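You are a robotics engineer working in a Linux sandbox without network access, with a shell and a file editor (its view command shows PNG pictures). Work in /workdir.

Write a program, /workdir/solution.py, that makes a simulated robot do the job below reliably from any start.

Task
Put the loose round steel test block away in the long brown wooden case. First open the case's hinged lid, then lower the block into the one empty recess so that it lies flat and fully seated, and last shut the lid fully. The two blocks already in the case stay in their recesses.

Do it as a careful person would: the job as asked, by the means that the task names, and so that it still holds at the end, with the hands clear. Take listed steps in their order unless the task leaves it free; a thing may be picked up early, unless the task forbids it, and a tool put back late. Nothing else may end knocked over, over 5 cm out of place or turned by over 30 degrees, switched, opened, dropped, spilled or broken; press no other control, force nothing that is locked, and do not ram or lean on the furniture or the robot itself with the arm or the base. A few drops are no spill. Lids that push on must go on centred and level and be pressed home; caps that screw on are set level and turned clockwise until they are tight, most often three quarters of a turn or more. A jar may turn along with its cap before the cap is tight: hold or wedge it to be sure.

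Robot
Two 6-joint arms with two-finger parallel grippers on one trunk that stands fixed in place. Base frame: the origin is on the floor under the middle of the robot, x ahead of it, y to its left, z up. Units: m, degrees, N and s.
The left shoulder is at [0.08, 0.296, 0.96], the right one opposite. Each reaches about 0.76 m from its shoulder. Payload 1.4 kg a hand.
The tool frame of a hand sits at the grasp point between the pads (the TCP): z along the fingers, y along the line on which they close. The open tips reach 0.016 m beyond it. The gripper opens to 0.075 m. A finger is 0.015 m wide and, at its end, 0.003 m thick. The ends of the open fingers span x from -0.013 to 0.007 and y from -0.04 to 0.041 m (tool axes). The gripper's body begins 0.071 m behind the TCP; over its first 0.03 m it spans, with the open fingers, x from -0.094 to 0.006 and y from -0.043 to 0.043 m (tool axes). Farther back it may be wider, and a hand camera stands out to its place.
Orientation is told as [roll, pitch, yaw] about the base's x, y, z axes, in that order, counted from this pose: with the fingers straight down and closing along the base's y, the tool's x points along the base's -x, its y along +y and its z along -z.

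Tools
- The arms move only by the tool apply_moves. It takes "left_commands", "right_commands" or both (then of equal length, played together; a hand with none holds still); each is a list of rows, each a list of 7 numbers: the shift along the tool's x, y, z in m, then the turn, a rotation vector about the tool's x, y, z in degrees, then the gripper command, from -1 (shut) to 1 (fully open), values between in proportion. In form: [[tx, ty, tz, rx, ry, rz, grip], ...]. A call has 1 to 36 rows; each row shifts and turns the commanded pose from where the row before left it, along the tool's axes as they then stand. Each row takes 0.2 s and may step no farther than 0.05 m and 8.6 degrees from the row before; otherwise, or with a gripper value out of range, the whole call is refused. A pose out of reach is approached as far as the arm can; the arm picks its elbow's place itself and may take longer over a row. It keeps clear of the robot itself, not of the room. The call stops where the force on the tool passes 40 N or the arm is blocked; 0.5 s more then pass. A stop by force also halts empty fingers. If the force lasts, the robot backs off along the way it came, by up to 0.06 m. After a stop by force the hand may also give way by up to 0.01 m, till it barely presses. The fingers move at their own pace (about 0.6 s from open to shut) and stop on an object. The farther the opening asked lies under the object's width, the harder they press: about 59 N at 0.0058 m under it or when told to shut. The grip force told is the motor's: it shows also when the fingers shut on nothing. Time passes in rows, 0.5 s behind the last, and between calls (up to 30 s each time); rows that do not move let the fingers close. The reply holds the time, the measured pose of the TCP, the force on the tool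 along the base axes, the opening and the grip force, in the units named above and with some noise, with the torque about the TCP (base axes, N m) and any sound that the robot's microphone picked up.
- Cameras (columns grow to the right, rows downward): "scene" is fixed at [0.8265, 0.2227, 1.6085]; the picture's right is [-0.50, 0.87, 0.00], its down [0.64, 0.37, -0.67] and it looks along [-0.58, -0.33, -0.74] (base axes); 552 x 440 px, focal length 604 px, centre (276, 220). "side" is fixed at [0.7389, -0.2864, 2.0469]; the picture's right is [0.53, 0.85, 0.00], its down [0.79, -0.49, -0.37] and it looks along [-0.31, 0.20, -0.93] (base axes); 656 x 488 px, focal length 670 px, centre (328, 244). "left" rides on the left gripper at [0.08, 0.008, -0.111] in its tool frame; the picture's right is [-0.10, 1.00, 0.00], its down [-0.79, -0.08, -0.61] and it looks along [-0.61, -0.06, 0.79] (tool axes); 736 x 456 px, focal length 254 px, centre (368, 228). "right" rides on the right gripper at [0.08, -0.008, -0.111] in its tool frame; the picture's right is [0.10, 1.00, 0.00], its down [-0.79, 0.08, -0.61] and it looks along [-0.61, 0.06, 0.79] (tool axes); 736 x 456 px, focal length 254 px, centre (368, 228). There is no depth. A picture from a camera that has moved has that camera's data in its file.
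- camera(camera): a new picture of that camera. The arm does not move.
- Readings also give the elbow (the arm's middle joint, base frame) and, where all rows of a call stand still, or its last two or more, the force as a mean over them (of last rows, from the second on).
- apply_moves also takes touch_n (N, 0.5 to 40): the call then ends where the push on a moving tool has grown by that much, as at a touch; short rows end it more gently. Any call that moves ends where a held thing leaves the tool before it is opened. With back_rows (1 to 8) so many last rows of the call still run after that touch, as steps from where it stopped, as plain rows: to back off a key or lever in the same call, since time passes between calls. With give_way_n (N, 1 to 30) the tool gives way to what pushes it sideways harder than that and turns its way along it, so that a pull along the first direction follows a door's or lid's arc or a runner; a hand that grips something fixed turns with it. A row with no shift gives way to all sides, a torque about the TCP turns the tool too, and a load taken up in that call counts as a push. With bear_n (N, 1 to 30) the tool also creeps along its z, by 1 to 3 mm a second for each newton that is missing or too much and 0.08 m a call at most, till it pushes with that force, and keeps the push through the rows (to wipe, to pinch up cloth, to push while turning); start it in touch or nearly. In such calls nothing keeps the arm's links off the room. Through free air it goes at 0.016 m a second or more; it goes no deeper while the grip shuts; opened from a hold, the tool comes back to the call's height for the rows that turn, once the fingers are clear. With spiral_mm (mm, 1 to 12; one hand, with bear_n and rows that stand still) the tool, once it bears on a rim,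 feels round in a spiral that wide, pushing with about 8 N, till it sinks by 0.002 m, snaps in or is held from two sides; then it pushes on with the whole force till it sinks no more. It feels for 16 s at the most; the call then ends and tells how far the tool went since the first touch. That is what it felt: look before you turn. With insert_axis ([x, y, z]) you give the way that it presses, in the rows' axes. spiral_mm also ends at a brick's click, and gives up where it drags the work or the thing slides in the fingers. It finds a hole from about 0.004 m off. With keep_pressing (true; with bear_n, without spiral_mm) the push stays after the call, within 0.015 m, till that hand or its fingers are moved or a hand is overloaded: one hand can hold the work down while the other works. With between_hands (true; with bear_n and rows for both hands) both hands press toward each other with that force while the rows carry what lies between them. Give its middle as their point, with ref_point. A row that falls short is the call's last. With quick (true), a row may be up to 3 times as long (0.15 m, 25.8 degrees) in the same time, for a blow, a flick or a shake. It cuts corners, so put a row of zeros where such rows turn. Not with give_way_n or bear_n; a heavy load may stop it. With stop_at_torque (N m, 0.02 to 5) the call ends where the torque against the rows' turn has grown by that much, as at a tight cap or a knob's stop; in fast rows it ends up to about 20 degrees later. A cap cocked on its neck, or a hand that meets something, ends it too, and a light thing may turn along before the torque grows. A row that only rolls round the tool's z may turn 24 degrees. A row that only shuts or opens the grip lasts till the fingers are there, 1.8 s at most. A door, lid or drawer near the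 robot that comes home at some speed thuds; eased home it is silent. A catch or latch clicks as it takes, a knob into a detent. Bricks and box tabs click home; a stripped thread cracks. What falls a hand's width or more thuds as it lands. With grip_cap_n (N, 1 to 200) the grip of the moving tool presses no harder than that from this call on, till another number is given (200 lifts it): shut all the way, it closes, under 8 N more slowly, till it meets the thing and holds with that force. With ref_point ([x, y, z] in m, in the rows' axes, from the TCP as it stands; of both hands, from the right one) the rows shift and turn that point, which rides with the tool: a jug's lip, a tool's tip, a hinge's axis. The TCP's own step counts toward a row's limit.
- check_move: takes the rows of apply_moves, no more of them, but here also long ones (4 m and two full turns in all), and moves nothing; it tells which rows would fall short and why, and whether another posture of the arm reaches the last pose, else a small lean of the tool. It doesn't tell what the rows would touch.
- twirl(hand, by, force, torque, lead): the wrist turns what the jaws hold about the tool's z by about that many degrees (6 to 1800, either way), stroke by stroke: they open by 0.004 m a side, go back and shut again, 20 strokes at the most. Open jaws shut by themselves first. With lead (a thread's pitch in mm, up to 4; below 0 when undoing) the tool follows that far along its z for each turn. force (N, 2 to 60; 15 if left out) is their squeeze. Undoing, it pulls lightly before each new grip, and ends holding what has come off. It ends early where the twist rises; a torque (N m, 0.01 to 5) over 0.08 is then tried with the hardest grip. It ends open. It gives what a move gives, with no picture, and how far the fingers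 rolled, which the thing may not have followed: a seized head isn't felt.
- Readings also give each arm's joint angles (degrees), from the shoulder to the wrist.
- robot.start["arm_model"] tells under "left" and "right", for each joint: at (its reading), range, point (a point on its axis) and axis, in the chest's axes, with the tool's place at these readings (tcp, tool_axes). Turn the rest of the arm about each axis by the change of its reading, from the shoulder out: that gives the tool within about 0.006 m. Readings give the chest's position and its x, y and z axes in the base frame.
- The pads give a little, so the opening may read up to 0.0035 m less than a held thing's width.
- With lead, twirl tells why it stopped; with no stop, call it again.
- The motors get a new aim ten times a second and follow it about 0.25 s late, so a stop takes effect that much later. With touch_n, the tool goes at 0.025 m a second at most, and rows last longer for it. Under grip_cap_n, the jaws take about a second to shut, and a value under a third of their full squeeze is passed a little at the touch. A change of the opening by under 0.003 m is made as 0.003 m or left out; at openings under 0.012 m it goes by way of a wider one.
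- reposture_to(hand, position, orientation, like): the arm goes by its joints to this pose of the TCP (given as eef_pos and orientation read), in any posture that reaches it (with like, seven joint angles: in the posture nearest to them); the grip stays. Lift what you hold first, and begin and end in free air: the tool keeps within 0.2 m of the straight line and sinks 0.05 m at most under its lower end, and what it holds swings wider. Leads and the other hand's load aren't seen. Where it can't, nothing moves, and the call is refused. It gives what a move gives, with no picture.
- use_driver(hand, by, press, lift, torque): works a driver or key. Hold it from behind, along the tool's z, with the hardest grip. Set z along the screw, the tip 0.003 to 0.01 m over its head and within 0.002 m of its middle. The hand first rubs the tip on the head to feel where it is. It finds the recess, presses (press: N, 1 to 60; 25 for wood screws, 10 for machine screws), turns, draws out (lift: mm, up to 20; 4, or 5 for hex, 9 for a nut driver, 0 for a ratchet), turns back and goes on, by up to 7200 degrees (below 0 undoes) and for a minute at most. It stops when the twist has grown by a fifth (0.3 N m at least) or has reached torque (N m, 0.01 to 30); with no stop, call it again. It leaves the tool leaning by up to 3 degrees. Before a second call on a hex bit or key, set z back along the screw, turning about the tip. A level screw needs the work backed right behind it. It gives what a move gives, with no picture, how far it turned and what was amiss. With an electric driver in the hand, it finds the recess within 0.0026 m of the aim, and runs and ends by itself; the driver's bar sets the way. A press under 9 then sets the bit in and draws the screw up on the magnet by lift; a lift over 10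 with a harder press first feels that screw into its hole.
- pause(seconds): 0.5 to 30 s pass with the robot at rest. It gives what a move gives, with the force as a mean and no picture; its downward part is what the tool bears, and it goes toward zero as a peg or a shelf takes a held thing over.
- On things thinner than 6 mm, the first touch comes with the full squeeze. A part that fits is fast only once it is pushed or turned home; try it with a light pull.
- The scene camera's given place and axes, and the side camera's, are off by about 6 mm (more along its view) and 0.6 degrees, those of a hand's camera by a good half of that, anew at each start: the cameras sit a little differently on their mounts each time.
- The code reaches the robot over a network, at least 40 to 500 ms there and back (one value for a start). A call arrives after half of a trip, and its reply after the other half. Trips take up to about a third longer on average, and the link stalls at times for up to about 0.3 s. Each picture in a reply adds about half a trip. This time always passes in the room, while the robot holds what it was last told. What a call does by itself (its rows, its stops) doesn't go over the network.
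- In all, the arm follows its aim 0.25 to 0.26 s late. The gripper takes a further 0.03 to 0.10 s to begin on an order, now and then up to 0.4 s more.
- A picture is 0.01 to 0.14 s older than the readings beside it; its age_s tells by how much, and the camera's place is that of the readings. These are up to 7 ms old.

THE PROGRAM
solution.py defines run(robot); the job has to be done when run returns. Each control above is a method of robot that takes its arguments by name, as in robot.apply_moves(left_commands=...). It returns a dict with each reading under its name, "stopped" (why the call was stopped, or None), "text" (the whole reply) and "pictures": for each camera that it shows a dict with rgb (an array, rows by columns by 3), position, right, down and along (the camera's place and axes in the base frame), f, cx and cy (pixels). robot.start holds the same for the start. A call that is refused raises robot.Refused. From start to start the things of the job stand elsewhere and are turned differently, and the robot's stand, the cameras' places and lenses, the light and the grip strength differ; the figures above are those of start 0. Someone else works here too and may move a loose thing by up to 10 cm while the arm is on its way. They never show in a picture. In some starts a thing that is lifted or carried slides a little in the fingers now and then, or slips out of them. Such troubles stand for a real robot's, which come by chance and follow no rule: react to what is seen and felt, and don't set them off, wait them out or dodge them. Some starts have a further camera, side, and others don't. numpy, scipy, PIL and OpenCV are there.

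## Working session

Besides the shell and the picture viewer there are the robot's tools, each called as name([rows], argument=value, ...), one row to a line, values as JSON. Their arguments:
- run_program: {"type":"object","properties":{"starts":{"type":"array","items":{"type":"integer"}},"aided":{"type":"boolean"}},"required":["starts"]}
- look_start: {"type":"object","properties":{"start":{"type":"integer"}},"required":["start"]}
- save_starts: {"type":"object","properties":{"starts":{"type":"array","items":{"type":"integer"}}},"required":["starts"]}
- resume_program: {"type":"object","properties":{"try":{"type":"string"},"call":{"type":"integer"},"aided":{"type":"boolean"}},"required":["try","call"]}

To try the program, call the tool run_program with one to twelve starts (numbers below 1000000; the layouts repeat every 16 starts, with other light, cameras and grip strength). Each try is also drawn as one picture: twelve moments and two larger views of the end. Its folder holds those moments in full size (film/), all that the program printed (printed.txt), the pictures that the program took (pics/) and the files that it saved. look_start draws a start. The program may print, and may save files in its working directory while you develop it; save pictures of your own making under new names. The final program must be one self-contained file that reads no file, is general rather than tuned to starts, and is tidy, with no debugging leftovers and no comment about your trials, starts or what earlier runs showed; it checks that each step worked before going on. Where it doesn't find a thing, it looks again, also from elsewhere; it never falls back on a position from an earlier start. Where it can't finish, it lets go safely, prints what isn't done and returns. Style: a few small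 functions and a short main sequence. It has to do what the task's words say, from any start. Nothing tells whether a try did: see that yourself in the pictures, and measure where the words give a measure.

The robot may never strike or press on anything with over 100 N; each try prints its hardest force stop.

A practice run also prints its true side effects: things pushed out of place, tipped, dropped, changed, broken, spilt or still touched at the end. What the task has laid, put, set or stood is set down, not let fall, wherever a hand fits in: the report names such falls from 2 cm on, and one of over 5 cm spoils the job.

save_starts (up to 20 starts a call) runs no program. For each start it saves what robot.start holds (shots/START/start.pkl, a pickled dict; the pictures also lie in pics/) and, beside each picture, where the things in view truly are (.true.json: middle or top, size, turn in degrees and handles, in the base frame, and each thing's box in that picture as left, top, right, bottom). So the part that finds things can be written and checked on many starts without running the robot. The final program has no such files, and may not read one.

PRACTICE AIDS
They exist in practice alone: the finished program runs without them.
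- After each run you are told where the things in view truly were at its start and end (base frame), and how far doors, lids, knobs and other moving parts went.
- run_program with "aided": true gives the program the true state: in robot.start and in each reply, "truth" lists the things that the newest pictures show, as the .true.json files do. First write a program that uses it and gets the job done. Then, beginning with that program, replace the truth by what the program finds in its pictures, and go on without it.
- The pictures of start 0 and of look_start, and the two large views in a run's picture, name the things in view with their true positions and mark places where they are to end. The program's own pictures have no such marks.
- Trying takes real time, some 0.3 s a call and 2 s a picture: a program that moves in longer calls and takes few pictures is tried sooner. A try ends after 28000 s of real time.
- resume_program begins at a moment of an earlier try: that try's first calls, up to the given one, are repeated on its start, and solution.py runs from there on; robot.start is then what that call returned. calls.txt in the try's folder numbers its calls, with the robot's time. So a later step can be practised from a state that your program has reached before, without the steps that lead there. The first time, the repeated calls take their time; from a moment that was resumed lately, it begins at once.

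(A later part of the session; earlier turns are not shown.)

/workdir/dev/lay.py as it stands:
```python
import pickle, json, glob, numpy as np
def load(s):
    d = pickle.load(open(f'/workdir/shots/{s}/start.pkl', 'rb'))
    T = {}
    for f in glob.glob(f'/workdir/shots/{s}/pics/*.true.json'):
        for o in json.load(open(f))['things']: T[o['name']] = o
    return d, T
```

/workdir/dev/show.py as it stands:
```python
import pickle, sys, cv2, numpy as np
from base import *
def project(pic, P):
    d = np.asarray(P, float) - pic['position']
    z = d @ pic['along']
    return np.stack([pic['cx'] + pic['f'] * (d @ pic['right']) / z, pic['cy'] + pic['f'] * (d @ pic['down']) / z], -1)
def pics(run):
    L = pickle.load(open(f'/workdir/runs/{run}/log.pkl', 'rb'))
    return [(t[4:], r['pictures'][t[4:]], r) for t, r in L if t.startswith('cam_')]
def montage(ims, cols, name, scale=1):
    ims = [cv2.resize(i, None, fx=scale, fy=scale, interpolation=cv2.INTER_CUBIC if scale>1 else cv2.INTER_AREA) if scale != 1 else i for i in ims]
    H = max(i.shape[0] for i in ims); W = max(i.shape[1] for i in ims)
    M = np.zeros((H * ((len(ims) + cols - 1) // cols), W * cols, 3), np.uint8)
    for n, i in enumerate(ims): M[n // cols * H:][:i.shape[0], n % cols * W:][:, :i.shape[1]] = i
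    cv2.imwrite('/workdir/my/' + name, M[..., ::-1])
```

run_program(starts=[10,26,618,666,5,3])

```text
start 10: the program ran to its end; ended at 381 s after 171 calls; force stops 0; side effects: none; picture: runs/040_start10/film.png
truly, at the start (base frame, m): block case lid middle [0.553, -0.11, 0.828], turned to -0.0 degrees (shut 0.0, open 105.0); middle range test block middle [0.454, 0.065, 0.806], turned -63.0 degrees; block case top [0.553, -0.11, 0.807], turned 25.0 degrees; handwheel middle [0.475, 0.35, 1.009], turned to -0.0 degrees (shut -1350.0, open 1560.0); anvil middle [0.478, 0.35, 1.129], slid to -0.0 (shut -0.03, open 0.035); load lever middle [0.516, 0.211, 0.942], turned to -0.0 degrees (shut 0.0, open 60.0); test block case middle [0.553, -0.11, 0.808], turned 25.0 degrees
truly, at the end (base frame, m): block case lid middle [0.553, -0.11, 0.828], turned to -0.0 degrees (shut 0.0, open 105.0); block case top [0.553, -0.11, 0.807], turned 25.0 degrees; handwheel middle [0.475, 0.35, 1.009], turned to -0.0 degrees (shut -1350.0, open 1560.0); anvil middle [0.478, 0.35, 1.129], slid to -0.0 (shut -0.03, open 0.035); load lever middle [0.516, 0.211, 0.942], turned to -0.0 degrees (shut 0.0, open 60.0); test block case middle [0.553, -0.11, 0.808], turned 25.0 degrees
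truly, parts that move: block case lid turns from 0 (shut) to 105 (open) degrees: -0 at the start, -0 to 105 on the way, -0 at the end; handwheel turns from -1350 (shut) to 1560 (open) degrees: -0 at the start, -0 to -0 on the way, -0 at the end; anvil slides from -30 (shut) to 35 (open) mm: -0 at the start, -0 to -0 on the way, -0 at the end; load lever turns from 0 (shut) to 60 (open) degrees: -0 at the start, -0 to -0 on the way, -0 at the end
Trying again: the fingers missed the lid's tab
t 380.5

start 26: the program ran to its end; ended at 349 s after 132 calls; force stops 0; side effects: none; picture: runs/040_start26/film.png
truly, at the start (base frame, m): block case lid middle [0.553, -0.11, 0.828], turned to -0.0 degrees (shut 0.0, open 105.0); middle range test block middle [0.454, 0.065, 0.806], turned -63.0 degrees; block case top [0.553, -0.11, 0.807], turned 25.0 degrees; load lever middle [0.516, 0.211, 0.942], turned to -0.0 degrees (shut 0.0, open 60.0); handwheel middle [0.475, 0.35, 1.009], turned to -0.0 degrees (shut -1350.0, open 1560.0); anvil middle [0.478, 0.35, 1.129], slid to -0.0 (shut -0.03, open 0.035); test block case middle [0.553, -0.11, 0.808], turned 25.0 degrees
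truly, at the end (base frame, m): block case lid middle [0.553, -0.11, 0.828], turned to -0.0 degrees (shut 0.0, open 105.0); block case top [0.553, -0.11, 0.807], turned 25.0 degrees; handwheel middle [0.475, 0.35, 1.009], turned to -0.0 degrees (shut -1350.0, open 1560.0); anvil middle [0.478, 0.35, 1.129], slid to -0.0 (shut -0.03, open 0.035); load lever middle [0.516, 0.211, 0.942], turned to -0.0 degrees (shut 0.0, open 60.0); test block case middle [0.553, -0.11, 0.808], turned 25.0 degrees
truly, parts that move: block case lid turns from 0 (shut) to 105 (open) degrees: -0 at the start, -0 to 105 on the way, -0 at the end; load lever turns from 0 (shut) to 60 (open) degrees: -0 at the start, -0 to -0 on the way, -0 at the end; handwheel turns from -1350 (shut) to 1560 (open) degrees: -0 at the start, -0 to -0 on the way, -0 at the end; anvil slides from -30 (shut) to 35 (open) mm: -0 at the start, -0 to -0 on the way, -0 at the end
t 347.8

start 618: the program ran to its end; ended at 338 s after 152 calls; force stops 0; side effects: none; picture: runs/040_start618/film.png
truly, at the start (base frame, m): block case lid middle [0.553, -0.11, 0.828], turned to -0.0 degrees (shut 0.0, open 105.0); middle range test block middle [0.454, 0.065, 0.806], turned -63.0 degrees; block case top [0.553, -0.11, 0.807], turned 25.0 degrees; handwheel middle [0.475, 0.35, 1.009], turned to -0.0 degrees (shut -1350.0, open 1560.0); anvil middle [0.478, 0.35, 1.129], slid to -0.0 (shut -0.03, open 0.035); load lever middle [0.516, 0.211, 0.942], turned to -0.0 degrees (shut 0.0, open 60.0); test block case middle [0.553, -0.11, 0.808], turned 25.0 degrees
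truly, at the end (base frame, m): block case lid middle [0.553, -0.11, 0.828], turned to -0.0 degrees (shut 0.0, open 105.0); block case top [0.553, -0.11, 0.807], turned 25.0 degrees; handwheel middle [0.475, 0.35, 1.009], turned to -0.0 degrees (shut -1350.0, open 1560.0); anvil middle [0.478, 0.35, 1.129], slid to -0.0 (shut -0.03, open 0.035); load lever middle [0.516, 0.211, 0.942], turned to -0.0 degrees (shut 0.0, open 60.0); test block case middle [0.553, -0.11, 0.808], turned 25.0 degrees
truly, parts that move: block case lid turns from 0 (shut) to 105 (open) degrees: -0 at the start, -0 to 105 on the way, -0 at the end; handwheel turns from -1350 (shut) to 1560 (open) degrees: -0 at the start, -0 to -0 on the way, -0 at the end; anvil slides from -30 (shut) to 35 (open) mm: -0 at the start, -0 to -0 on the way, -0 at the end; load lever turns from 0 (shut) to 60 (open) degrees: -0 at the start, -0 to -0 on the way, -0 at the end
Trying again: the block does not show as expected
t 337.4

start 666: the program ran to its end; ended at 335 s after 148 calls; force stops 0; side effects: none; picture: runs/040_start666/film.png
truly, at the start (base frame, m): block case lid middle [0.553, -0.11, 0.828], turned to -0.0 degrees (shut 0.0, open 105.0); middle range test block middle [0.454, 0.065, 0.806], turned -63.0 degrees; block case top [0.553, -0.11, 0.807], turned 25.0 degrees; handwheel middle [0.475, 0.35, 1.009], turned to -0.0 degrees (shut -1350.0, open 1560.0); anvil middle [0.478, 0.35, 1.129], slid to -0.0 (shut -0.03, open 0.035); load lever middle [0.516, 0.211, 0.942], turned to -0.0 degrees (shut 0.0, open 60.0); test block case middle [0.553, -0.11, 0.808], turned 25.0 degrees
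truly, at the end (base frame, m): block case lid middle [0.553, -0.11, 0.828], turned to -0.0 degrees (shut 0.0, open 105.0); block case top [0.553, -0.11, 0.807], turned 25.0 degrees; handwheel middle [0.475, 0.35, 1.009], turned to -0.0 degrees (shut -1350.0, open 1560.0); anvil middle [0.478, 0.35, 1.129], slid to -0.0 (shut -0.03, open 0.035); load lever middle [0.516, 0.211, 0.942], turned to -0.0 degrees (shut 0.0, open 60.0); test block case middle [0.553, -0.11, 0.808], turned 25.0 degrees
truly, parts that move: block case lid turns from 0 (shut) to 105 (open) degrees: -0 at the start, -0 to 105 on the way, -0 at the end; handwheel turns from -1350 (shut) to 1560 (open) degrees: -0 at the start, -0 to -0 on the way, -0 at the end; anvil slides from -30 (shut) to 35 (open) mm: -0 at the start, -0 to -0 on the way, -0 at the end; load lever turns from 0 (shut) to 60 (open) degrees: -0 at the start, -0 to -0 on the way, -0 at the end
Trying again: the block does not show as expected
t 334.0

start 5: the program ran to its end; ended at 294 s after 134 calls; force stops 0; side effects: none; picture: runs/040_start5/film.png
truly, at the start (base frame, m): block case lid middle [0.631, 0.015, 0.828], turned to -0.0 degrees (shut 0.0, open 105.0); middle range test block middle [0.441, -0.043, 0.806], turned 119.0 degrees; block case top [0.631, 0.015, 0.807], turned -143.0 degrees; load lever middle [0.516, 0.211, 0.942], turned to -0.0 degrees (shut 0.0, open 60.0); handwheel middle [0.475, 0.35, 1.009], turned to -0.0 degrees (shut -1350.0, open 1560.0); anvil middle [0.478, 0.35, 1.129], slid to -0.0 (shut -0.03, open 0.035); hardness tester power switch middle [0.378, 0.293, 1.371], turned to 10.0 degrees (shut -10.0, open 10.0); test block case middle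 [0.631, 0.015, 0.808], turned -143.0 degrees
truly, at the end (base frame, m): block case lid middle [0.631, 0.015, 0.828], turned to -0.0 degrees (shut 0.0, open 105.0); block case top [0.631, 0.015, 0.807], turned -143.0 degrees; handwheel middle [0.475, 0.35, 1.009], turned to -0.0 degrees (shut -1350.0, open 1560.0); anvil middle [0.478, 0.35, 1.129], slid to -0.0 (shut -0.03, open 0.035); load lever middle [0.516, 0.211, 0.942], turned to -0.0 degrees (shut 0.0, open 60.0); hardness tester power switch middle [0.378, 0.293, 1.371], turned to 10.0 degrees (shut -10.0, open 10.0)
truly, parts that move: block case lid turns from 0 (shut) to 105 (open) degrees: -0 at the start, -0 to 105 on the way, -0 at the end; load lever turns from 0 (shut) to 60 (open) degrees: -0 at the start, -0 to -0 on the way, -0 at the end; handwheel turns from -1350 (shut) to 1560 (open) degrees: -0 at the start, -0 to -0 on the way, -0 at the end; anvil slides from -30 (shut) to 35 (open) mm: -0 at the start, -0 to -0 on the way, -0 at the end; hardness tester power switch turns from -10 (shut) to 10 (open) degrees: 10 at the start, 10 to 10 on the way, 10 at the end
Trying again: stopped in row 32 (left hand): the held thing left the tool; the commanded pose is now the measured one
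t 293.4

start 3: the program ran to its end; ended at 486 s after 196 calls; force stops 0; side effects: none; picture: runs/040_start3/film.png
truly, at the start (base frame, m): block case lid middle [0.492, -0.015, 0.828], turned to -0.0 degrees (shut 0.0, open 105.0); middle range test block middle [0.36, -0.046, 0.806], turned 9.0 degrees; block case top [0.492, -0.015, 0.807], turned -103.0 degrees; load lever middle [0.466, 0.161, 0.942], turned to -0.0 degrees (shut 0.0, open 60.0); handwheel middle [0.424, 0.3, 1.009], turned to -0.0 degrees (shut -1350.0, open 1560.0); anvil middle [0.428, 0.3, 1.129], slid to -0.0 (shut -0.03, open 0.035); test block case middle [0.492, -0.015, 0.808], turned -103.0 degrees; load dial middle [0.45, 0.172, 1.41], turned to 60.0 degrees (shut -60.0, open 60.0)
truly, at the end (base frame, m): block case lid middle [0.492, -0.015, 0.828], turned to -0.0 degrees (shut 0.0, open 105.0); block case top [0.492, -0.015, 0.807], turned -103.0 degrees; handwheel middle [0.424, 0.3, 1.009], turned to -0.0 degrees (shut -1350.0, open 1560.0); anvil middle [0.428, 0.3, 1.129], slid to -0.0 (shut -0.03, open 0.035); load lever middle [0.466, 0.161, 0.942], turned to -0.0 degrees (shut 0.0, open 60.0); test block case middle [0.492, -0.015, 0.808], turned -103.0 degrees
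truly, parts that move: block case lid turns from 0 (shut) to 105 (open) degrees: -0 at the start, -0 to 105 on the way, -0 at the end; load lever turns from 0 (shut) to 60 (open) degrees: -0 at the start, -0 to -0 on the way, -0 at the end; handwheel turns from -1350 (shut) to 1560 (open) degrees: -0 at the start, -0 to -0 on the way, -0 at the end; anvil slides from -30 (shut) to 35 (open) mm: -0 at the start, -0 to -0 on the way, -0 at the end; load dial turns from -60 (shut) to 60 (open) degrees: 60 at the start, 60 to 60 on the way, 60 at the end
Trying again: the block does not show as expected
Trying again: the block does not show as expected
t 485.6
```

```bash
cd /workdir/src; python3 brief.py 040 S; python3 endpics.py 040
```

```text
3(3): w-0.28 | r0.92t40 | left 1.52 0.0 82.0 | #7c0.61 | lid 82.0 | left 1.45 82.0 105.0 | #12c0.60 | #16 T:the block does not show as | #19b0.57 | #19 T:the block does not show as | blk0.71 | blk0.71 | #29 False [ 2.2 -3.5 -0. ] nb 1 1 | #32 False [ 3.4 -4. 0.3] nb 2 1 | #38 True [1.5 0.3 0.1] nb 2 1 | left 1.43 105.0 82.0 | #44c0.62 | lid 82.0 | left 1.53 82.0 0.0
5(5): w-0.3 | l0.86t45 | left 0.3 0.0 82.0 | lid 82.0 | left 0.8 82.0 105.0 | #20c0.59 | #21 True [ 1.2 -2.9] nb 2 2 | left 0.8 105.0 82.0 | lid 82.0 | left 0.36 82.0 0.0 | ~ | #33 T:LEFT
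10(10): w0.29 | r0.92t40 | right 0.9 0.0 82.0 | lid 82.0 | left 1.22 82.0 105.0 | blk0.68 | #22 True [-0.2 -1.8] nb 0 1 | left 1.2 105.0 82.0 | lid 86.0 | right 0.9 86.0 0.0 | #33 T:the fingers missed the lid | right 0.89 86.0 0.0 | ~
26(10): w0.32 | r0.92t40 | right 0.88 0.0 82.0 | lid 82.0 | left 1.25 82.0 105.0 | #21 True [-3.3 -1.8 -0. ] nb 0 1 | left 1.29 105.0 82.0 | lid 82.0 | right 0.86 82.0 0.0
618(10): w-0.33 | r0.91t45 | right 0.86 0.0 82.0 | lid 78.0 | left 1.22 78.0 105.0 | #17b0.28 | #17 T:the block does not show as | #25 True [-0.6 -1.7 -0.1] nb 1 1 | left 1.2 105.0 82.0 | lid 86.0 | right 0.85 86.0 0.0
666(10): w0.32 | r0.91t45 | right 0.81 0.0 82.0 | lid 82.0 | left 1.23 82.0 105.0 | #17b0.20 | #17 T:the block does not show as | #25 True [0.6 1.2] nb 0 1 | left 1.25 105.0 82.0 | lid 82.0 | right 0.86 82.0 0.0
```

View /workdir/my/ends.png

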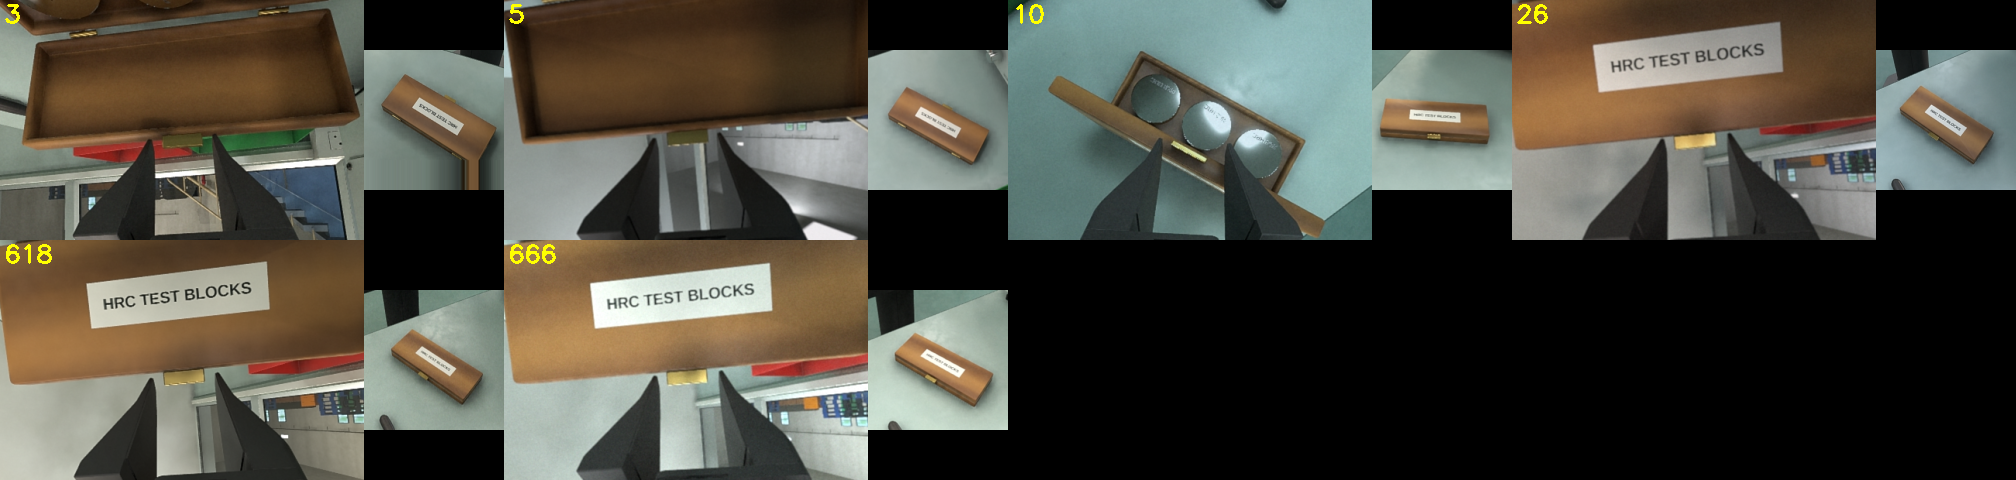

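```bash
cd /workdir/src; cat p[0-9]_*.py > ../solution.py; python3 unused.py ../solution.py; cp ../solution.py bak/final3.py; diff bak/final2.py bak/final3.py; wc -l ../solution.py
```

```text
unused global run
120 0 1080
28c28
< TAB_WIDTH, OPEN = 0.03, 105.0
---
> TAB_WIDTH, UPRIGHT, OPEN = 0.03, 82.0, 105.0
32c32
< RESTS = (0.0, 7.0, 74.0, 78.0, 82.0, 86.0, 90.0, OPEN)  # shut, propped on a block, held by friction, at the stop
---
> RESTS = (0.0, 7.0, 74.0, 78.0, UPRIGHT, 86.0, 90.0, OPEN)  # shut, propped on a block, held by friction, at the stop
213c213
<         wanted = np.clip(0.15 * norm(centres - pad, axis=-1), 0.025 * passing, 0.025)
---
>         wanted = np.clip(0.15 * norm(centres - pad, axis=-1), 0.025 if passing else 0.002, 0.025)
336c336
<     for angle in (0.0, 82.0, OPEN):
---
>     for angle in (0.0, UPRIGHT, OPEN):
651,652c651,655
< def plan_swing(bench, arm, end):
<     """The roomiest stations (arguments of `pinch`) for swinging the lid to that angle, with their cost and ease."""
---
> Swing = namedtuple('Swing', 'cost ease arm stations')
> 
> 
> def best_swing(bench, arm, start, end):
>     """The arm's roomiest stations (arguments of `pinch`) for swinging the lid from one angle to another."""
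654c657
<     angles, gaps = np.pad(np.linspace(bench.angle, end, 12), 2, 'edge'), np.r_[HOVER, NEAR, np.zeros(12), NEAR, HOVER]
---
>     angles, gaps = np.pad(np.linspace(start, end, 12), 2, 'edge'), np.r_[HOVER, NEAR, np.zeros(12), NEAR, HOVER]
668c671,684
<     return total.min() + 2 * arm.mishaps, np.c_[angles, gaps, styles[route]], ease[route, np.arange(len(route))].min()
---
>     least = ease[route, np.arange(len(route))].min()
>     return Swing(total.min() + 2 * arm.mishaps, least, arm, np.c_[angles, gaps, styles[route]])
> 
> 
> def plan_swing(bench, end):
>     """The lid's next swing: to that angle, or only till it stands upright where the way needs a second grip."""
>     def best(*angles):
>         return min((best_swing(bench, arm, *angles) for arm in bench.arms), key=lambda swing: swing.cost)
> 
>     whole = best(bench.angle, end)
>     if whole.ease > 0.1 or abs(bench.angle - UPRIGHT) < 10:
>         return whole
>     first, second = best(bench.angle, UPRIGHT), best(UPRIGHT, end)
>     return first if min(first.ease, second.ease) > whole.ease + 0.1 else whole
672c688
<     """Poses that carry the tab through the stations: to just short of the open lid's stop, or slowly right home."""
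---
>     """Poses that carry the tab through the stations: to upright, to just short of the stop, or slowly right home."""
674c690,692
<     if angles[-1]:
---
>     if angles[-1] == UPRIGHT:
>         steps = np.linspace(angles[0], UPRIGHT, int(np.ptp(angles) / 4) + 1)[1:]
>     elif angles[-1] == OPEN:
957,959c975,976
<     """Carries the lid round to that angle by its tab and looks where it has come to rest."""
<     plans = [(*plan_swing(bench, arm, end), arm) for arm in bench.arms]
<     _, stations, ease, arm = min(plans, key=lambda plan: plan[0])
---
>     """Carries the lid round toward that angle by its tab and looks where it has come to rest."""
>     _, ease, arm, stations = plan_swing(bench, end)
973c990
<     if bench.angle and not end:  # the block may be propping the lid up
---
>     if bench.angle and not stations[-1, 0]:  # the block may be propping the lid up
1080 ../solution.py
```

run_program(starts=[720,721,722,723,724,725,726,727])

```text
start 720: the program ran to its end; ended at 200 s after 93 calls; force stops 0; side effects: none; picture: runs/041_start720/film.png
truly, at the start (base frame, m): block case lid middle [0.433, -0.206, 0.828], turned to -0.0 degrees (shut 0.0, open 105.0); middle range test block middle [0.406, 0.053, 0.806], turned -10.0 degrees; block case top [0.433, -0.206, 0.807], turned -6.0 degrees; load lever middle [0.466, 0.261, 0.942], turned to -0.0 degrees (shut 0.0, open 60.0); handwheel middle [0.425, 0.4, 1.009], turned to -0.0 degrees (shut -1350.0, open 1560.0); anvil middle [0.428, 0.4, 1.129], slid to -0.0 (shut -0.03, open 0.035); test block case middle [0.433, -0.206, 0.808], turned -6.0 degrees; load dial middle [0.45, 0.272, 1.41], turned to 60.0 degrees (shut -60.0, open 60.0)
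truly, at the end (base frame, m): block case lid middle [0.433, -0.206, 0.828], turned to -0.0 degrees (shut 0.0, open 105.0); middle range test block middle [0.434, -0.207, 0.813], turned 76.0 degrees; block case top [0.433, -0.206, 0.807], turned -5.0 degrees; handwheel middle [0.425, 0.4, 1.009], turned to -0.0 degrees (shut -1350.0, open 1560.0); load lever middle [0.466, 0.261, 0.942], turned to -0.0 degrees (shut 0.0, open 60.0); anvil middle [0.428, 0.4, 1.129], slid to -0.0 (shut -0.03, open 0.035); test block case middle [0.433, -0.206, 0.808], turned -5.0 degrees
truly, parts that move: block case lid turns from 0 (shut) to 105 (open) degrees: -0 at the start, -0 to 105 on the way, -0 at the end; load lever turns from 0 (shut) to 60 (open) degrees: -0 at the start, -0 to -0 on the way, -0 at the end; handwheel turns from -1350 (shut) to 1560 (open) degrees: -0 at the start, -0 to -0 on the way, -0 at the end; anvil slides from -30 (shut) to 35 (open) mm: -0 at the start, -0 to -0 on the way, -0 at the end; load dial turns from -60 (shut) to 60 (open) degrees: 60 at the start, 60 to 60 on the way, 60 at the end; diamond indenter slides from 0 (shut) to 5 (open) mm: -0 at the start, -0 to -0 on the way, -0 at the end
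Trying again: the block does not show as expected

start 721: the program ran to its end; ended at 220 s after 99 calls; force stops 0; side effects: none; picture: runs/041_start721/film.png
truly, at the start (base frame, m): block case lid middle [0.569, -0.037, 0.828], turned to -0.0 degrees (shut 0.0, open 105.0); middle range test block middle [0.352, 0.025, 0.806], turned 111.0 degrees; block case top [0.569, -0.037, 0.807], turned -79.0 degrees; load lever middle [0.466, 0.261, 0.942], turned to -0.0 degrees (shut 0.0, open 60.0); handwheel middle [0.425, 0.4, 1.009], turned to -0.0 degrees (shut -1350.0, open 1560.0); anvil middle [0.428, 0.4, 1.129], slid to -0.0 (shut -0.03, open 0.035); test block case middle [0.569, -0.037, 0.808], turned -79.0 degrees
truly, at the end (base frame, m): block case lid middle [0.569, -0.037, 0.828], turned to -0.0 degrees (shut 0.0, open 105.0); middle range test block middle [0.568, -0.037, 0.813], turned 84.0 degrees; block case top [0.569, -0.037, 0.807], turned -79.0 degrees; handwheel middle [0.425, 0.4, 1.009], turned to -0.0 degrees (shut -1350.0, open 1560.0); load lever middle [0.466, 0.261, 0.942], turned to -0.0 degrees (shut 0.0, open 60.0); anvil middle [0.428, 0.4, 1.129], slid to -0.0 (shut -0.03, open 0.035)
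truly, parts that move: block case lid turns from 0 (shut) to 105 (open) degrees: -0 at the start, -0 to 105 on the way, -0 at the end; load lever turns from 0 (shut) to 60 (open) degrees: -0 at the start, -0 to -0 on the way, -0 at the end; handwheel turns from -1350 (shut) to 1560 (open) degrees: -0 at the start, -0 to -0 on the way, -0 at the end; anvil slides from -30 (shut) to 35 (open) mm: -0 at the start, -0 to -0 on the way, -0 at the end
Trying again: the block does not show as expected

start 722: the program ran to its end; ended at 220 s after 83 calls; force stops 0; side effects: none; picture: runs/041_start722/film.png
truly, at the start (base frame, m): block case lid middle [0.488, -0.13, 0.828], turned to -0.0 degrees (shut 0.0, open 105.0); middle range test block middle [0.581, 0.139, 0.806], turned 115.0 degrees; block case top [0.487, -0.131, 0.807], turned 130.0 degrees; test block case middle [0.487, -0.131, 0.808], turned 130.0 degrees; magnifying glass middle [0.531, -0.346, 0.809], turned -40.0 degrees
truly, at the end (base frame, m): block case lid middle [0.487, -0.13, 0.828], turned to -0.0 degrees (shut 0.0, open 105.0); middle range test block middle [0.485, -0.131, 0.813], turned 67.0 degrees; block case top [0.487, -0.131, 0.807], turned 130.0 degrees; high range test block middle [0.439, -0.073, 0.813], turned 130.0 degrees; test block case middle [0.487, -0.131, 0.808], turned 130.0 degrees; low range test block middle [0.535, -0.188, 0.813], turned 130.0 degrees; magnifying glass middle [0.531, -0.346, 0.809], turned -40.0 degrees
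truly, parts that move: block case lid turns from 0 (shut) to 105 (open) degrees: -0 at the start, -0 to 105 on the way, -0 at the end; load lever turns from 0 (shut) to 60 (open) degrees: -0 at the start, -0 to -0 on the way, -0 at the end; handwheel turns from -1350 (shut) to 1560 (open) degrees: -0 at the start, -0 to -0 on the way, -0 at the end; anvil slides from -30 (shut) to 35 (open) mm: -0 at the start, -0 to -0 on the way, -0 at the end

start 723: the program ran to its end; ended at 188 s after 89 calls; force stops 0; side effects: none; picture: runs/041_start723/film.png
truly, at the start (base frame, m): block case lid middle [0.492, -0.015, 0.828], turned to -0.0 degrees (shut 0.0, open 105.0); middle range test block middle [0.36, -0.046, 0.806], turned 9.0 degrees; block case top [0.492, -0.015, 0.807], turned -103.0 degrees; load lever middle [0.466, 0.161, 0.942], turned to -0.0 degrees (shut 0.0, open 60.0); handwheel middle [0.425, 0.3, 1.009], turned to -0.0 degrees (shut -1350.0, open 1560.0); anvil middle [0.428, 0.3, 1.129], slid to -0.0 (shut -0.03, open 0.035); test block case middle [0.492, -0.015, 0.808], turned -103.0 degrees
truly, at the end (base frame, m): block case lid middle [0.492, -0.015, 0.828], turned to -0.0 degrees (shut 0.0, open 105.0); block case top [0.492, -0.015, 0.807], turned -103.0 degrees; handwheel middle [0.425, 0.3, 1.009], turned to -0.0 degrees (shut -1350.0, open 1560.0); anvil middle [0.428, 0.3, 1.129], slid to -0.0 (shut -0.03, open 0.035); load lever middle [0.466, 0.161, 0.942], turned to -0.0 degrees (shut 0.0, open 60.0); high range test block middle [0.475, -0.088, 0.813], turned -103.0 degrees; test block case middle [0.492, -0.015, 0.808], turned -103.0 degrees
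truly, parts that move: block case lid turns from 0 (shut) to 105 (open) degrees: -0 at the start, -0 to 105 on the way, -0 at the end; load lever turns from 0 (shut) to 60 (open) degrees: -0 at the start, -0 to -0 on the way, -0 at the end; handwheel turns from -1350 (shut) to 1560 (open) degrees: -0 at the start, -0 to -0 on the way, -0 at the end; anvil slides from -30 (shut) to 35 (open) mm: -0 at the start, -0 to -0 on the way, -0 at the end

start 724: the program ran to its end; ended at 301 s after 130 calls; force stops 0; side effects: none; picture: runs/041_start724/film.png
truly, at the start (base frame, m): block case lid middle [0.582, 0.173, 0.828], turned to -0.0 degrees (shut 0.0, open 105.0); middle range test block middle [0.358, 0.079, 0.806], turned 68.0 degrees; block case top [0.582, 0.173, 0.807], turned -70.0 degrees; load lever middle [0.466, 0.311, 0.942], turned to -0.0 degrees (shut 0.0, open 60.0); handwheel middle [0.424, 0.45, 1.009], turned to -0.0 degrees (shut -1350.0, open 1560.0); anvil middle [0.428, 0.45, 1.129], slid to -0.0 (shut -0.03, open 0.035); magnifying glass middle [0.67, -0.169, 0.809], turned 5.0 degrees; test block case middle [0.582, 0.173, 0.808], turned -70.0 degrees
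truly, at the end (base frame, m): block case lid middle [0.582, 0.173, 0.828], turned to -0.0 degrees (shut 0.0, open 105.0); block case top [0.582, 0.173, 0.807], turned -70.0 degrees; handwheel middle [0.424, 0.45, 1.009], turned to -0.0 degrees (shut -1350.0, open 1560.0); load lever middle [0.466, 0.311, 0.942], turned to -0.0 degrees (shut 0.0, open 60.0); anvil middle [0.428, 0.45, 1.129], slid to -0.0 (shut -0.03, open 0.035)
truly, parts that move: block case lid turns from 0 (shut) to 105 (open) degrees: -0 at the start, -0 to 105 on the way, -0 at the end; load lever turns from 0 (shut) to 60 (open) degrees: -0 at the start, -0 to -0 on the way, -0 at the end; handwheel turns from -1350 (shut) to 1560 (open) degrees: -0 at the start, -0 to -0 on the way, -0 at the end; anvil slides from -30 (shut) to 35 (open) mm: -0 at the start, -0 to -0 on the way, -0 at the end; spare wall switch turns from 0 (shut) to 10 (open) degrees: -0 at the start, -0 to -0 on the way, -0 at the end
Trying again: the block does not show as expected
Trying again: stopped in row 4 (left hand): the held thing left the tool; the commanded pose is now the measured one

start 725: the program ran to its end; ended at 262 s after 108 calls; force stops 0; side effects: none; picture: runs/041_start725/film.png
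truly, at the start (base frame, m): block case lid middle [0.631, 0.015, 0.828], turned to -0.0 degrees (shut 0.0, open 105.0); middle range test block middle [0.441, -0.043, 0.806], turned 119.0 degrees; block case top [0.631, 0.015, 0.807], turned -143.0 degrees; load lever middle [0.516, 0.211, 0.942], turned to -0.0 degrees (shut 0.0, open 60.0); handwheel middle [0.474, 0.35, 1.009], turned to -0.0 degrees (shut -1350.0, open 1560.0); anvil middle [0.478, 0.35, 1.129], slid to -0.0 (shut -0.03, open 0.035); test block case middle [0.631, 0.015, 0.808], turned -143.0 degrees
truly, at the end (base frame, m): block case lid middle [0.629, 0.014, 0.828], turned to -0.0 degrees (shut 0.0, open 105.0); block case top [0.629, 0.013, 0.807], turned -143.0 degrees; handwheel middle [0.474, 0.35, 1.009], turned to -0.0 degrees (shut -1350.0, open 1560.0); anvil middle [0.478, 0.35, 1.129], slid to -0.0 (shut -0.03, open 0.035); load lever middle [0.516, 0.211, 0.942], turned to -0.0 degrees (shut 0.0, open 60.0)
truly, parts that move: block case lid turns from 0 (shut) to 105 (open) degrees: -0 at the start, -0 to 105 on the way, -0 at the end; load lever turns from 0 (shut) to 60 (open) degrees: -0 at the start, -0 to -0 on the way, -0 at the end; handwheel turns from -1350 (shut) to 1560 (open) degrees: -0 at the start, -0 to -0 on the way, -0 at the end; anvil slides from -30 (shut) to 35 (open) mm: -0 at the start, -0 to -0 on the way, -0 at the end
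Trying again: stopped in row 31 (left hand): the held thing left the tool; the commanded pose is now the measured one
Trying again: stopped in row 36 (left hand): the held thing left the tool; the commanded pose is now the measured one

start 726: the program ran to its end; ended at 250 s after 98 calls; force stops 0; side effects: none; picture: runs/041_start726/film.png
truly, at the start (base frame, m): block case lid middle [0.602, -0.068, 0.828], turned to -0.0 degrees (shut 0.0, open 105.0); middle range test block middle [0.389, 0.005, 0.806], turned -111.0 degrees; block case top [0.602, -0.068, 0.807], turned -31.0 degrees; handwheel middle [0.475, 0.35, 1.009], turned to -0.0 degrees (shut -1350.0, open 1560.0); anvil middle [0.478, 0.35, 1.129], slid to -0.0 (shut -0.03, open 0.035); load lever middle [0.516, 0.211, 0.942], turned to -0.0 degrees (shut 0.0, open 60.0); hardness tester power switch middle [0.378, 0.293, 1.371], turned to 10.0 degrees (shut -10.0, open 10.0); test block case middle [0.602, -0.068, 0.808], turned -31.0 degrees; load dial middle [0.5, 0.222, 1.41], turned to 60.0 degrees (shut -60.0, open 60.0)
truly, at the end (base frame, m): block case lid middle [0.602, -0.068, 0.828], turned to -0.0 degrees (shut 0.0, open 105.0); middle range test block middle [0.6, -0.067, 0.813], turned -83.0 degrees; block case top [0.602, -0.068, 0.807], turned -31.0 degrees; handwheel middle [0.475, 0.35, 1.009], turned to -0.0 degrees (shut -1350.0, open 1560.0); anvil middle [0.478, 0.35, 1.129], slid to -0.0 (shut -0.03, open 0.035); load lever middle [0.516, 0.211, 0.942], turned to -0.0 degrees (shut 0.0, open 60.0); hardness tester power switch middle [0.378, 0.293, 1.371], turned to 10.0 degrees (shut -10.0, open 10.0)
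truly, parts that move: block case lid turns from 0 (shut) to 105 (open) degrees: -0 at the start, -0 to 105 on the way, -0 at the end; handwheel turns from -1350 (shut) to 1560 (open) degrees: -0 at the start, -0 to -0 on the way, -0 at the end; anvil slides from -30 (shut) to 35 (open) mm: -0 at the start, -0 to -0 on the way, -0 at the end; load lever turns from 0 (shut) to 60 (open) degrees: -0 at the start, -0 to -0 on the way, -0 at the end; hardness tester power switch turns from -10 (shut) to 10 (open) degrees: 10 at the start, 10 to 10 on the way, 10 at the end; load dial turns from -60 (shut) to 60 (open) degrees: 60 at the start, 60 to 60 on the way, 60 at the end; diamond indenter slides from 0 (shut) to 5 (open) mm: -0 at the start, -0 to -0 on the way, -0 at the end
Trying again: the block does not show as expected

start 727: the program ran to its end; ended at 210 s after 100 calls; force stops 0; side effects: none; picture: runs/041_start727/film.png
truly, at the start (base frame, m): block case lid middle [0.422, -0.196, 0.828], turned to -0.0 degrees (shut 0.0, open 105.0); middle range test block middle [0.409, -0.025, 0.806], turned -176.0 degrees; block case top [0.422, -0.196, 0.807], turned -4.0 degrees; handwheel middle [0.424, 0.35, 1.009], turned to -0.0 degrees (shut -1350.0, open 1560.0); anvil middle [0.428, 0.35, 1.129], slid to -0.0 (shut -0.03, open 0.035); test block case middle [0.422, -0.196, 0.808], turned -4.0 degrees; load lever middle [0.466, 0.211, 0.942], turned to -0.0 degrees (shut 0.0, open 60.0); water beaker middle [0.49, 0.717, 0.831], turned -138.0 degrees; bottle cap middle [0.497, 0.77, 0.888], turned -98.0 degrees; chrome electrolyte bottle middle [0.497, 0.77, 0.847], turned -98.0 degrees
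truly, at the end (base frame, m): block case lid middle [0.422, -0.196, 0.828], turned to -0.0 degrees (shut 0.0, open 105.0); middle range test block middle [0.423, -0.198, 0.813], turned -117.0 degrees; block case top [0.422, -0.196, 0.807], turned -4.0 degrees; handwheel middle [0.424, 0.35, 1.009], turned to -0.0 degrees (shut -1350.0, open 1560.0); load lever middle [0.466, 0.211, 0.942], turned to -0.0 degrees (shut 0.0, open 60.0); test block case middle [0.422, -0.196, 0.808], turned -4.0 degrees
truly, parts that move: block case lid turns from 0 (shut) to 105 (open) degrees: -0 at the start, -0 to 105 on the way, -0 at the end; handwheel turns from -1350 (shut) to 1560 (open) degrees: -0 at the start, -0 to -0 on the way, -0 at the end; anvil slides from -30 (shut) to 35 (open) mm: -0 at the start, -0 to -0 on the way, -0 at the end; load lever turns from 0 (shut) to 60 (open) degrees: -0 at the start, -0 to -0 on the way, -0 at the end; diamond indenter slides from 0 (shut) to 5 (open) mm: -0 at the start, -0 to -0 on the way, -0 at the end
```

run_program(starts=[728,729,730,731,732,733,734,735])

```text
start 728: the program ran to its end; ended at 187 s after 86 calls; force stops 0; side effects: none; picture: runs/042_start728/film.png
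truly, at the start (base frame, m): block case lid middle [0.578, -0.047, 0.828], turned to -0.0 degrees (shut 0.0, open 105.0); middle range test block middle [0.392, 0.043, 0.806], turned 95.0 degrees; block case top [0.578, -0.047, 0.807], turned -42.0 degrees; load lever middle [0.466, 0.261, 0.942], turned to -0.0 degrees (shut 0.0, open 60.0); handwheel middle [0.425, 0.4, 1.009], turned to -0.0 degrees (shut -1350.0, open 1560.0); anvil middle [0.428, 0.4, 1.129], slid to -0.0 (shut -0.03, open 0.035); test block case middle [0.578, -0.047, 0.808], turned -42.0 degrees
truly, at the end (base frame, m): block case lid middle [0.578, -0.047, 0.828], turned to -0.0 degrees (shut 0.0, open 105.0); middle range test block middle [0.579, -0.049, 0.813], turned 120.0 degrees; block case top [0.578, -0.047, 0.807], turned -42.0 degrees; handwheel middle [0.425, 0.4, 1.009], turned to -0.0 degrees (shut -1350.0, open 1560.0); load lever middle [0.466, 0.261, 0.942], turned to -0.0 degrees (shut 0.0, open 60.0); anvil middle [0.428, 0.4, 1.129], slid to -0.0 (shut -0.03, open 0.035)
truly, parts that move: block case lid turns from 0 (shut) to 105 (open) degrees: -0 at the start, -0 to 105 on the way, -0 at the end; load lever turns from 0 (shut) to 60 (open) degrees: -0 at the start, -0 to -0 on the way, -0 at the end; handwheel turns from -1350 (shut) to 1560 (open) degrees: -0 at the start, -0 to -0 on the way, -0 at the end; anvil slides from -30 (shut) to 35 (open) mm: -0 at the start, -0 to -0 on the way, -0 at the end; diamond indenter slides from 0 (shut) to 5 (open) mm: -0 at the start, -0 to -0 on the way, -0 at the end

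start 729: the program ran to its end; ended at 214 s after 94 calls; force stops 0; side effects: none; picture: runs/042_start729/film.png
truly, at the start (base frame, m): block case lid middle [0.517, -0.151, 0.828], turned to -0.0 degrees (shut 0.0, open 105.0); middle range test block middle [0.418, 0.01, 0.806], turned 40.0 degrees; block case top [0.517, -0.15, 0.807], turned 0.0 degrees; load lever middle [0.466, 0.261, 0.942], turned to -0.0 degrees (shut 0.0, open 60.0); handwheel middle [0.425, 0.4, 1.009], turned to -0.0 degrees (shut -1350.0, open 1560.0); anvil middle [0.428, 0.4, 1.129], slid to -0.0 (shut -0.03, open 0.035); test block case middle [0.517, -0.15, 0.808], turned 0.0 degrees
truly, at the end (base frame, m): block case lid middle [0.517, -0.15, 0.828], turned to -0.0 degrees (shut 0.0, open 105.0); middle range test block middle [0.517, -0.15, 0.813], turned 165.0 degrees; block case top [0.517, -0.15, 0.807], turned 0.0 degrees; handwheel middle [0.425, 0.4, 1.009], turned to -0.0 degrees (shut -1350.0, open 1560.0); load lever middle [0.466, 0.261, 0.942], turned to -0.0 degrees (shut 0.0, open 60.0); anvil middle [0.428, 0.4, 1.129], slid to -0.0 (shut -0.03, open 0.035); test block case middle [0.517, -0.15, 0.808], turned 0.0 degrees
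truly, parts that move: block case lid turns from 0 (shut) to 105 (open) degrees: -0 at the start, -0 to 105 on the way, -0 at the end; load lever turns from 0 (shut) to 60 (open) degrees: -0 at the start, -0 to -0 on the way, -0 at the end; handwheel turns from -1350 (shut) to 1560 (open) degrees: -0 at the start, -0 to -0 on the way, -0 at the end; anvil slides from -30 (shut) to 35 (open) mm: -0 at the start, -0 to -0 on the way, -0 at the end

start 730: the program ran to its end; ended at 294 s after 109 calls; force stops 0; side effects: none; picture: runs/042_start730/film.png
truly, at the start (base frame, m): block case lid middle [0.553, -0.11, 0.828], turned to -0.0 degrees (shut 0.0, open 105.0); middle range test block middle [0.454, 0.065, 0.806], turned -63.0 degrees; block case top [0.553, -0.11, 0.807], turned 25.0 degrees; load lever middle [0.516, 0.211, 0.942], turned to -0.0 degrees (shut 0.0, open 60.0); handwheel middle [0.475, 0.35, 1.009], turned to -0.0 degrees (shut -1350.0, open 1560.0); test block case middle [0.553, -0.11, 0.808], turned 25.0 degrees; anvil middle [0.478, 0.35, 1.129], slid to -0.0 (shut -0.03, open 0.035)
truly, at the end (base frame, m): block case lid middle [0.554, -0.109, 0.828], turned to -0.0 degrees (shut 0.0, open 105.0); block case top [0.554, -0.109, 0.807], turned 25.0 degrees; handwheel middle [0.475, 0.35, 1.009], turned to -0.0 degrees (shut -1350.0, open 1560.0); anvil middle [0.478, 0.35, 1.129], slid to -0.0 (shut -0.03, open 0.035); load lever middle [0.516, 0.211, 0.942], turned to -0.0 degrees (shut 0.0, open 60.0); test block case middle [0.554, -0.109, 0.808], turned 25.0 degrees
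truly, parts that move: block case lid turns from 0 (shut) to 105 (open) degrees: -0 at the start, -0 to 105 on the way, -0 at the end; load lever turns from 0 (shut) to 60 (open) degrees: -0 at the start, -0 to -0 on the way, -0 at the end; handwheel turns from -1350 (shut) to 1560 (open) degrees: -0 at the start, -0 to -0 on the way, -0 at the end; anvil slides from -30 (shut) to 35 (open) mm: -0 at the start, -0 to -0 on the way, -0 at the end
Trying again: stopped in row 34 (right hand): the held thing left the tool; the commanded pose is now the measured one
Trying again: the fingers missed the lid's tab
Trying again: the lid does not stand as expected

start 731: the program ran to its end; ended at 214 s after 96 calls; force stops 0; side effects: none; picture: runs/042_start731/film.png
truly, at the start (base frame, m): block case lid middle [0.555, 0.015, 0.828], turned to -0.0 degrees (shut 0.0, open 105.0); middle range test block middle [0.365, 0.116, 0.806], turned 15.0 degrees; block case top [0.555, 0.015, 0.807], turned -117.0 degrees; load lever middle [0.466, 0.261, 0.942], turned to -0.0 degrees (shut 0.0, open 60.0); handwheel middle [0.424, 0.4, 1.009], turned to -0.0 degrees (shut -1350.0, open 1560.0); anvil middle [0.428, 0.4, 1.129], slid to -0.0 (shut -0.03, open 0.035); magnifying glass middle [0.693, -0.27, 0.809], turned 5.0 degrees; test block case middle [0.555, 0.015, 0.808], turned -117.0 degrees
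truly, at the end (base frame, m): block case lid middle [0.555, 0.015, 0.828], turned to -0.0 degrees (shut 0.0, open 105.0); block case top [0.555, 0.015, 0.807], turned -117.0 degrees; handwheel middle [0.424, 0.4, 1.009], turned to -0.0 degrees (shut -1350.0, open 1560.0); load lever middle [0.466, 0.261, 0.942], turned to -0.0 degrees (shut 0.0, open 60.0); anvil middle [0.428, 0.4, 1.129], slid to -0.0 (shut -0.03, open 0.035)
truly, parts that move: block case lid turns from 0 (shut) to 105 (open) degrees: -0 at the start, -0 to 105 on the way, -0 at the end; load lever turns from 0 (shut) to 60 (open) degrees: -0 at the start, -0 to -0 on the way, -0 at the end; handwheel turns from -1350 (shut) to 1560 (open) degrees: -0 at the start, -0 to -0 on the way, -0 at the end; anvil slides from -30 (shut) to 35 (open) mm: -0 at the start, -0 to -0 on the way, -0 at the end

start 732: the program ran to its end; ended at 201 s after 99 calls; force stops 0; side effects: none; picture: runs/042_start732/film.png
truly, at the start (base frame, m): block case lid middle [0.55, -0.014, 0.828], turned to -0.0 degrees (shut 0.0, open 105.0); middle range test block middle [0.365, -0.027, 0.806], turned -127.0 degrees; block case top [0.55, -0.014, 0.807], turned -58.0 degrees; load lever middle [0.466, 0.161, 0.942], turned to -0.0 degrees (shut 0.0, open 60.0); handwheel middle [0.425, 0.3, 1.009], turned to -0.0 degrees (shut -1350.0, open 1560.0); anvil middle [0.428, 0.3, 1.129], slid to -0.0 (shut -0.03, open 0.035); test block case middle [0.55, -0.014, 0.808], turned -58.0 degrees; load dial middle [0.45, 0.172, 1.41], turned to 60.0 degrees (shut -60.0, open 60.0)
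truly, at the end (base frame, m): block case lid middle [0.55, -0.014, 0.828], turned to -0.0 degrees (shut 0.0, open 105.0); middle range test block middle [0.55, -0.011, 0.813], turned -95.0 degrees; block case top [0.55, -0.014, 0.807], turned -58.0 degrees; handwheel middle [0.425, 0.3, 1.009], turned to -0.0 degrees (shut -1350.0, open 1560.0); anvil middle [0.428, 0.3, 1.129], slid to -0.0 (shut -0.03, open 0.035); load lever middle [0.466, 0.161, 0.942], turned to -0.0 degrees (shut 0.0, open 60.0); waste beaker middle [0.485, 0.604, 0.831], turned -140.0 degrees
truly, parts that move: block case lid turns from 0 (shut) to 105 (open) degrees: -0 at the start, -0 to 105 on the way, -0 at the end; load lever turns from 0 (shut) to 60 (open) degrees: -0 at the start, -0 to -0 on the way, -0 at the end; handwheel turns from -1350 (shut) to 1560 (open) degrees: -0 at the start, -0 to -0 on the way, -0 at the end; anvil slides from -30 (shut) to 35 (open) mm: -0 at the start, -0 to -0 on the way, -0 at the end; load dial turns from -60 (shut) to 60 (open) degrees: 60 at the start, 60 to 60 on the way, 60 at the end

start 733: the program ran to its end; ended at 237 s after 104 calls; force stops 0; side effects: none; picture: runs/042_start733/film.png
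truly, at the start (base frame, m): block case lid middle [0.524, -0.083, 0.828], turned to -0.0 degrees (shut 0.0, open 105.0); middle range test block middle [0.431, 0.053, 0.806], turned 9.0 degrees; block case top [0.524, -0.082, 0.807], turned -6.0 degrees; load lever middle [0.466, 0.261, 0.942], turned to -0.0 degrees (shut 0.0, open 60.0); handwheel middle [0.425, 0.4, 1.009], turned to -0.0 degrees (shut -1350.0, open 1560.0); anvil middle [0.428, 0.4, 1.129], slid to -0.0 (shut -0.03, open 0.035); test block case middle [0.524, -0.082, 0.808], turned -6.0 degrees
truly, at the end (base frame, m): block case lid middle [0.524, -0.082, 0.828], turned to -0.0 degrees (shut 0.0, open 105.0); middle range test block middle [0.525, -0.08, 0.813], turned 89.0 degrees; block case top [0.524, -0.082, 0.807], turned -6.0 degrees; handwheel middle [0.425, 0.4, 1.009], turned to -0.0 degrees (shut -1350.0, open 1560.0); load lever middle [0.466, 0.261, 0.942], turned to -0.0 degrees (shut 0.0, open 60.0); anvil middle [0.428, 0.4, 1.129], slid to -0.0 (shut -0.03, open 0.035); test block case middle [0.524, -0.082, 0.808], turned -6.0 degrees
truly, parts that move: block case lid turns from 0 (shut) to 105 (open) degrees: -0 at the start, -0 to 105 on the way, -0 at the end; load lever turns from 0 (shut) to 60 (open) degrees: -0 at the start, -0 to -0 on the way, -0 at the end; handwheel turns from -1350 (shut) to 1560 (open) degrees: -0 at the start, -0 to -0 on the way, -0 at the end; anvil slides from -30 (shut) to 35 (open) mm: -0 at the start, -0 to -0 on the way, -0 at the end; diamond indenter slides from 0 (shut) to 5 (open) mm: -0 at the start, -0 to -0 on the way, -0 at the end
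Trying again: the block does not show as expected

start 734: the program ran to its end; ended at 203 s after 88 calls; force stops 0; side effects: none; picture: runs/042_start734/film.png
truly, at the start (base frame, m): block case lid middle [0.507, -0.049, 0.828], turned to -0.0 degrees (shut 0.0, open 105.0); middle range test block middle [0.442, 0.158, 0.806], turned -87.0 degrees; block case top [0.507, -0.049, 0.807], turned 177.0 degrees; load lever middle [0.516, 0.311, 0.942], turned to -0.0 degrees (shut 0.0, open 60.0); test block case middle [0.507, -0.049, 0.808], turned 177.0 degrees; handwheel middle [0.474, 0.45, 1.009], turned to -0.0 degrees (shut -1350.0, open 1560.0); anvil middle [0.478, 0.45, 1.129], slid to -0.0 (shut -0.03, open 0.035)
truly, at the end (base frame, m): block case lid middle [0.508, -0.049, 0.828], turned to -0.0 degrees (shut 0.0, open 105.0); block case top [0.508, -0.05, 0.807], turned 177.0 degrees; handwheel middle [0.474, 0.45, 1.009], turned to -0.0 degrees (shut -1350.0, open 1560.0); load lever middle [0.516, 0.311, 0.942], turned to -0.0 degrees (shut 0.0, open 60.0); anvil middle [0.478, 0.45, 1.129], slid to -0.0 (shut -0.03, open 0.035); test block case middle [0.508, -0.05, 0.808], turned 177.0 degrees
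truly, parts that move: block case lid turns from 0 (shut) to 105 (open) degrees: -0 at the start, -0 to 105 on the way, -0 at the end; load lever turns from 0 (shut) to 60 (open) degrees: -0 at the start, -0 to -0 on the way, -0 at the end; handwheel turns from -1350 (shut) to 1560 (open) degrees: -0 at the start, -0 to -0 on the way, -0 at the end; anvil slides from -30 (shut) to 35 (open) mm: -0 at the start, -0 to -0 on the way, -0 at the end
Trying again: stopped in row 33 (left hand): the held thing left the tool; the commanded pose is now the measured one

start 735: the program ran to its end; ended at 190 s after 91 calls; force stops 0; side effects: none; picture: runs/042_start735/film.png
truly, at the start (base frame, m): block case lid middle [0.576, 0.032, 0.828], turned to -0.0 degrees (shut 0.0, open 105.0); middle range test block middle [0.373, -0.143, 0.806], turned -22.0 degrees; block case top [0.576, 0.032, 0.807], turned -37.0 degrees; load lever middle [0.466, 0.261, 0.942], turned to -0.0 degrees (shut 0.0, open 60.0); handwheel middle [0.425, 0.4, 1.009], turned to -0.0 degrees (shut -1350.0, open 1560.0); anvil middle [0.428, 0.4, 1.129], slid to -0.0 (shut -0.03, open 0.035); test block case middle [0.576, 0.032, 0.808], turned -37.0 degrees; load dial middle [0.45, 0.272, 1.41], turned to 60.0 degrees (shut -60.0, open 60.0)
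truly, at the end (base frame, m): block case lid middle [0.576, 0.032, 0.828], turned to -0.0 degrees (shut 0.0, open 105.0); middle range test block middle [0.577, 0.031, 0.813], turned -4.0 degrees; block case top [0.576, 0.032, 0.807], turned -37.0 degrees; handwheel middle [0.425, 0.4, 1.009], turned to -0.0 degrees (shut -1350.0, open 1560.0); load lever middle [0.466, 0.261, 0.942], turned to -0.0 degrees (shut 0.0, open 60.0); anvil middle [0.428, 0.4, 1.129], slid to -0.0 (shut -0.03, open 0.035)
truly, parts that move: block case lid turns from 0 (shut) to 105 (open) degrees: -0 at the start, -0 to 105 on the way, -0 at the end; load lever turns from 0 (shut) to 60 (open) degrees: -0 at the start, -0 to -0 on the way, -0 at the end; handwheel turns from -1350 (shut) to 1560 (open) degrees: -0 at the start, -0 to -0 on the way, -0 at the end; anvil slides from -30 (shut) to 35 (open) mm: -0 at the start, -0 to -0 on the way, -0 at the end; load dial turns from -60 (shut) to 60 (open) degrees: 60 at the start, 60 to 60 on the way, 60 at the end; diamond indenter slides from 0 (shut) to 5 (open) mm: -0 at the start, -0 to -0 on the way, -0 at the end
```

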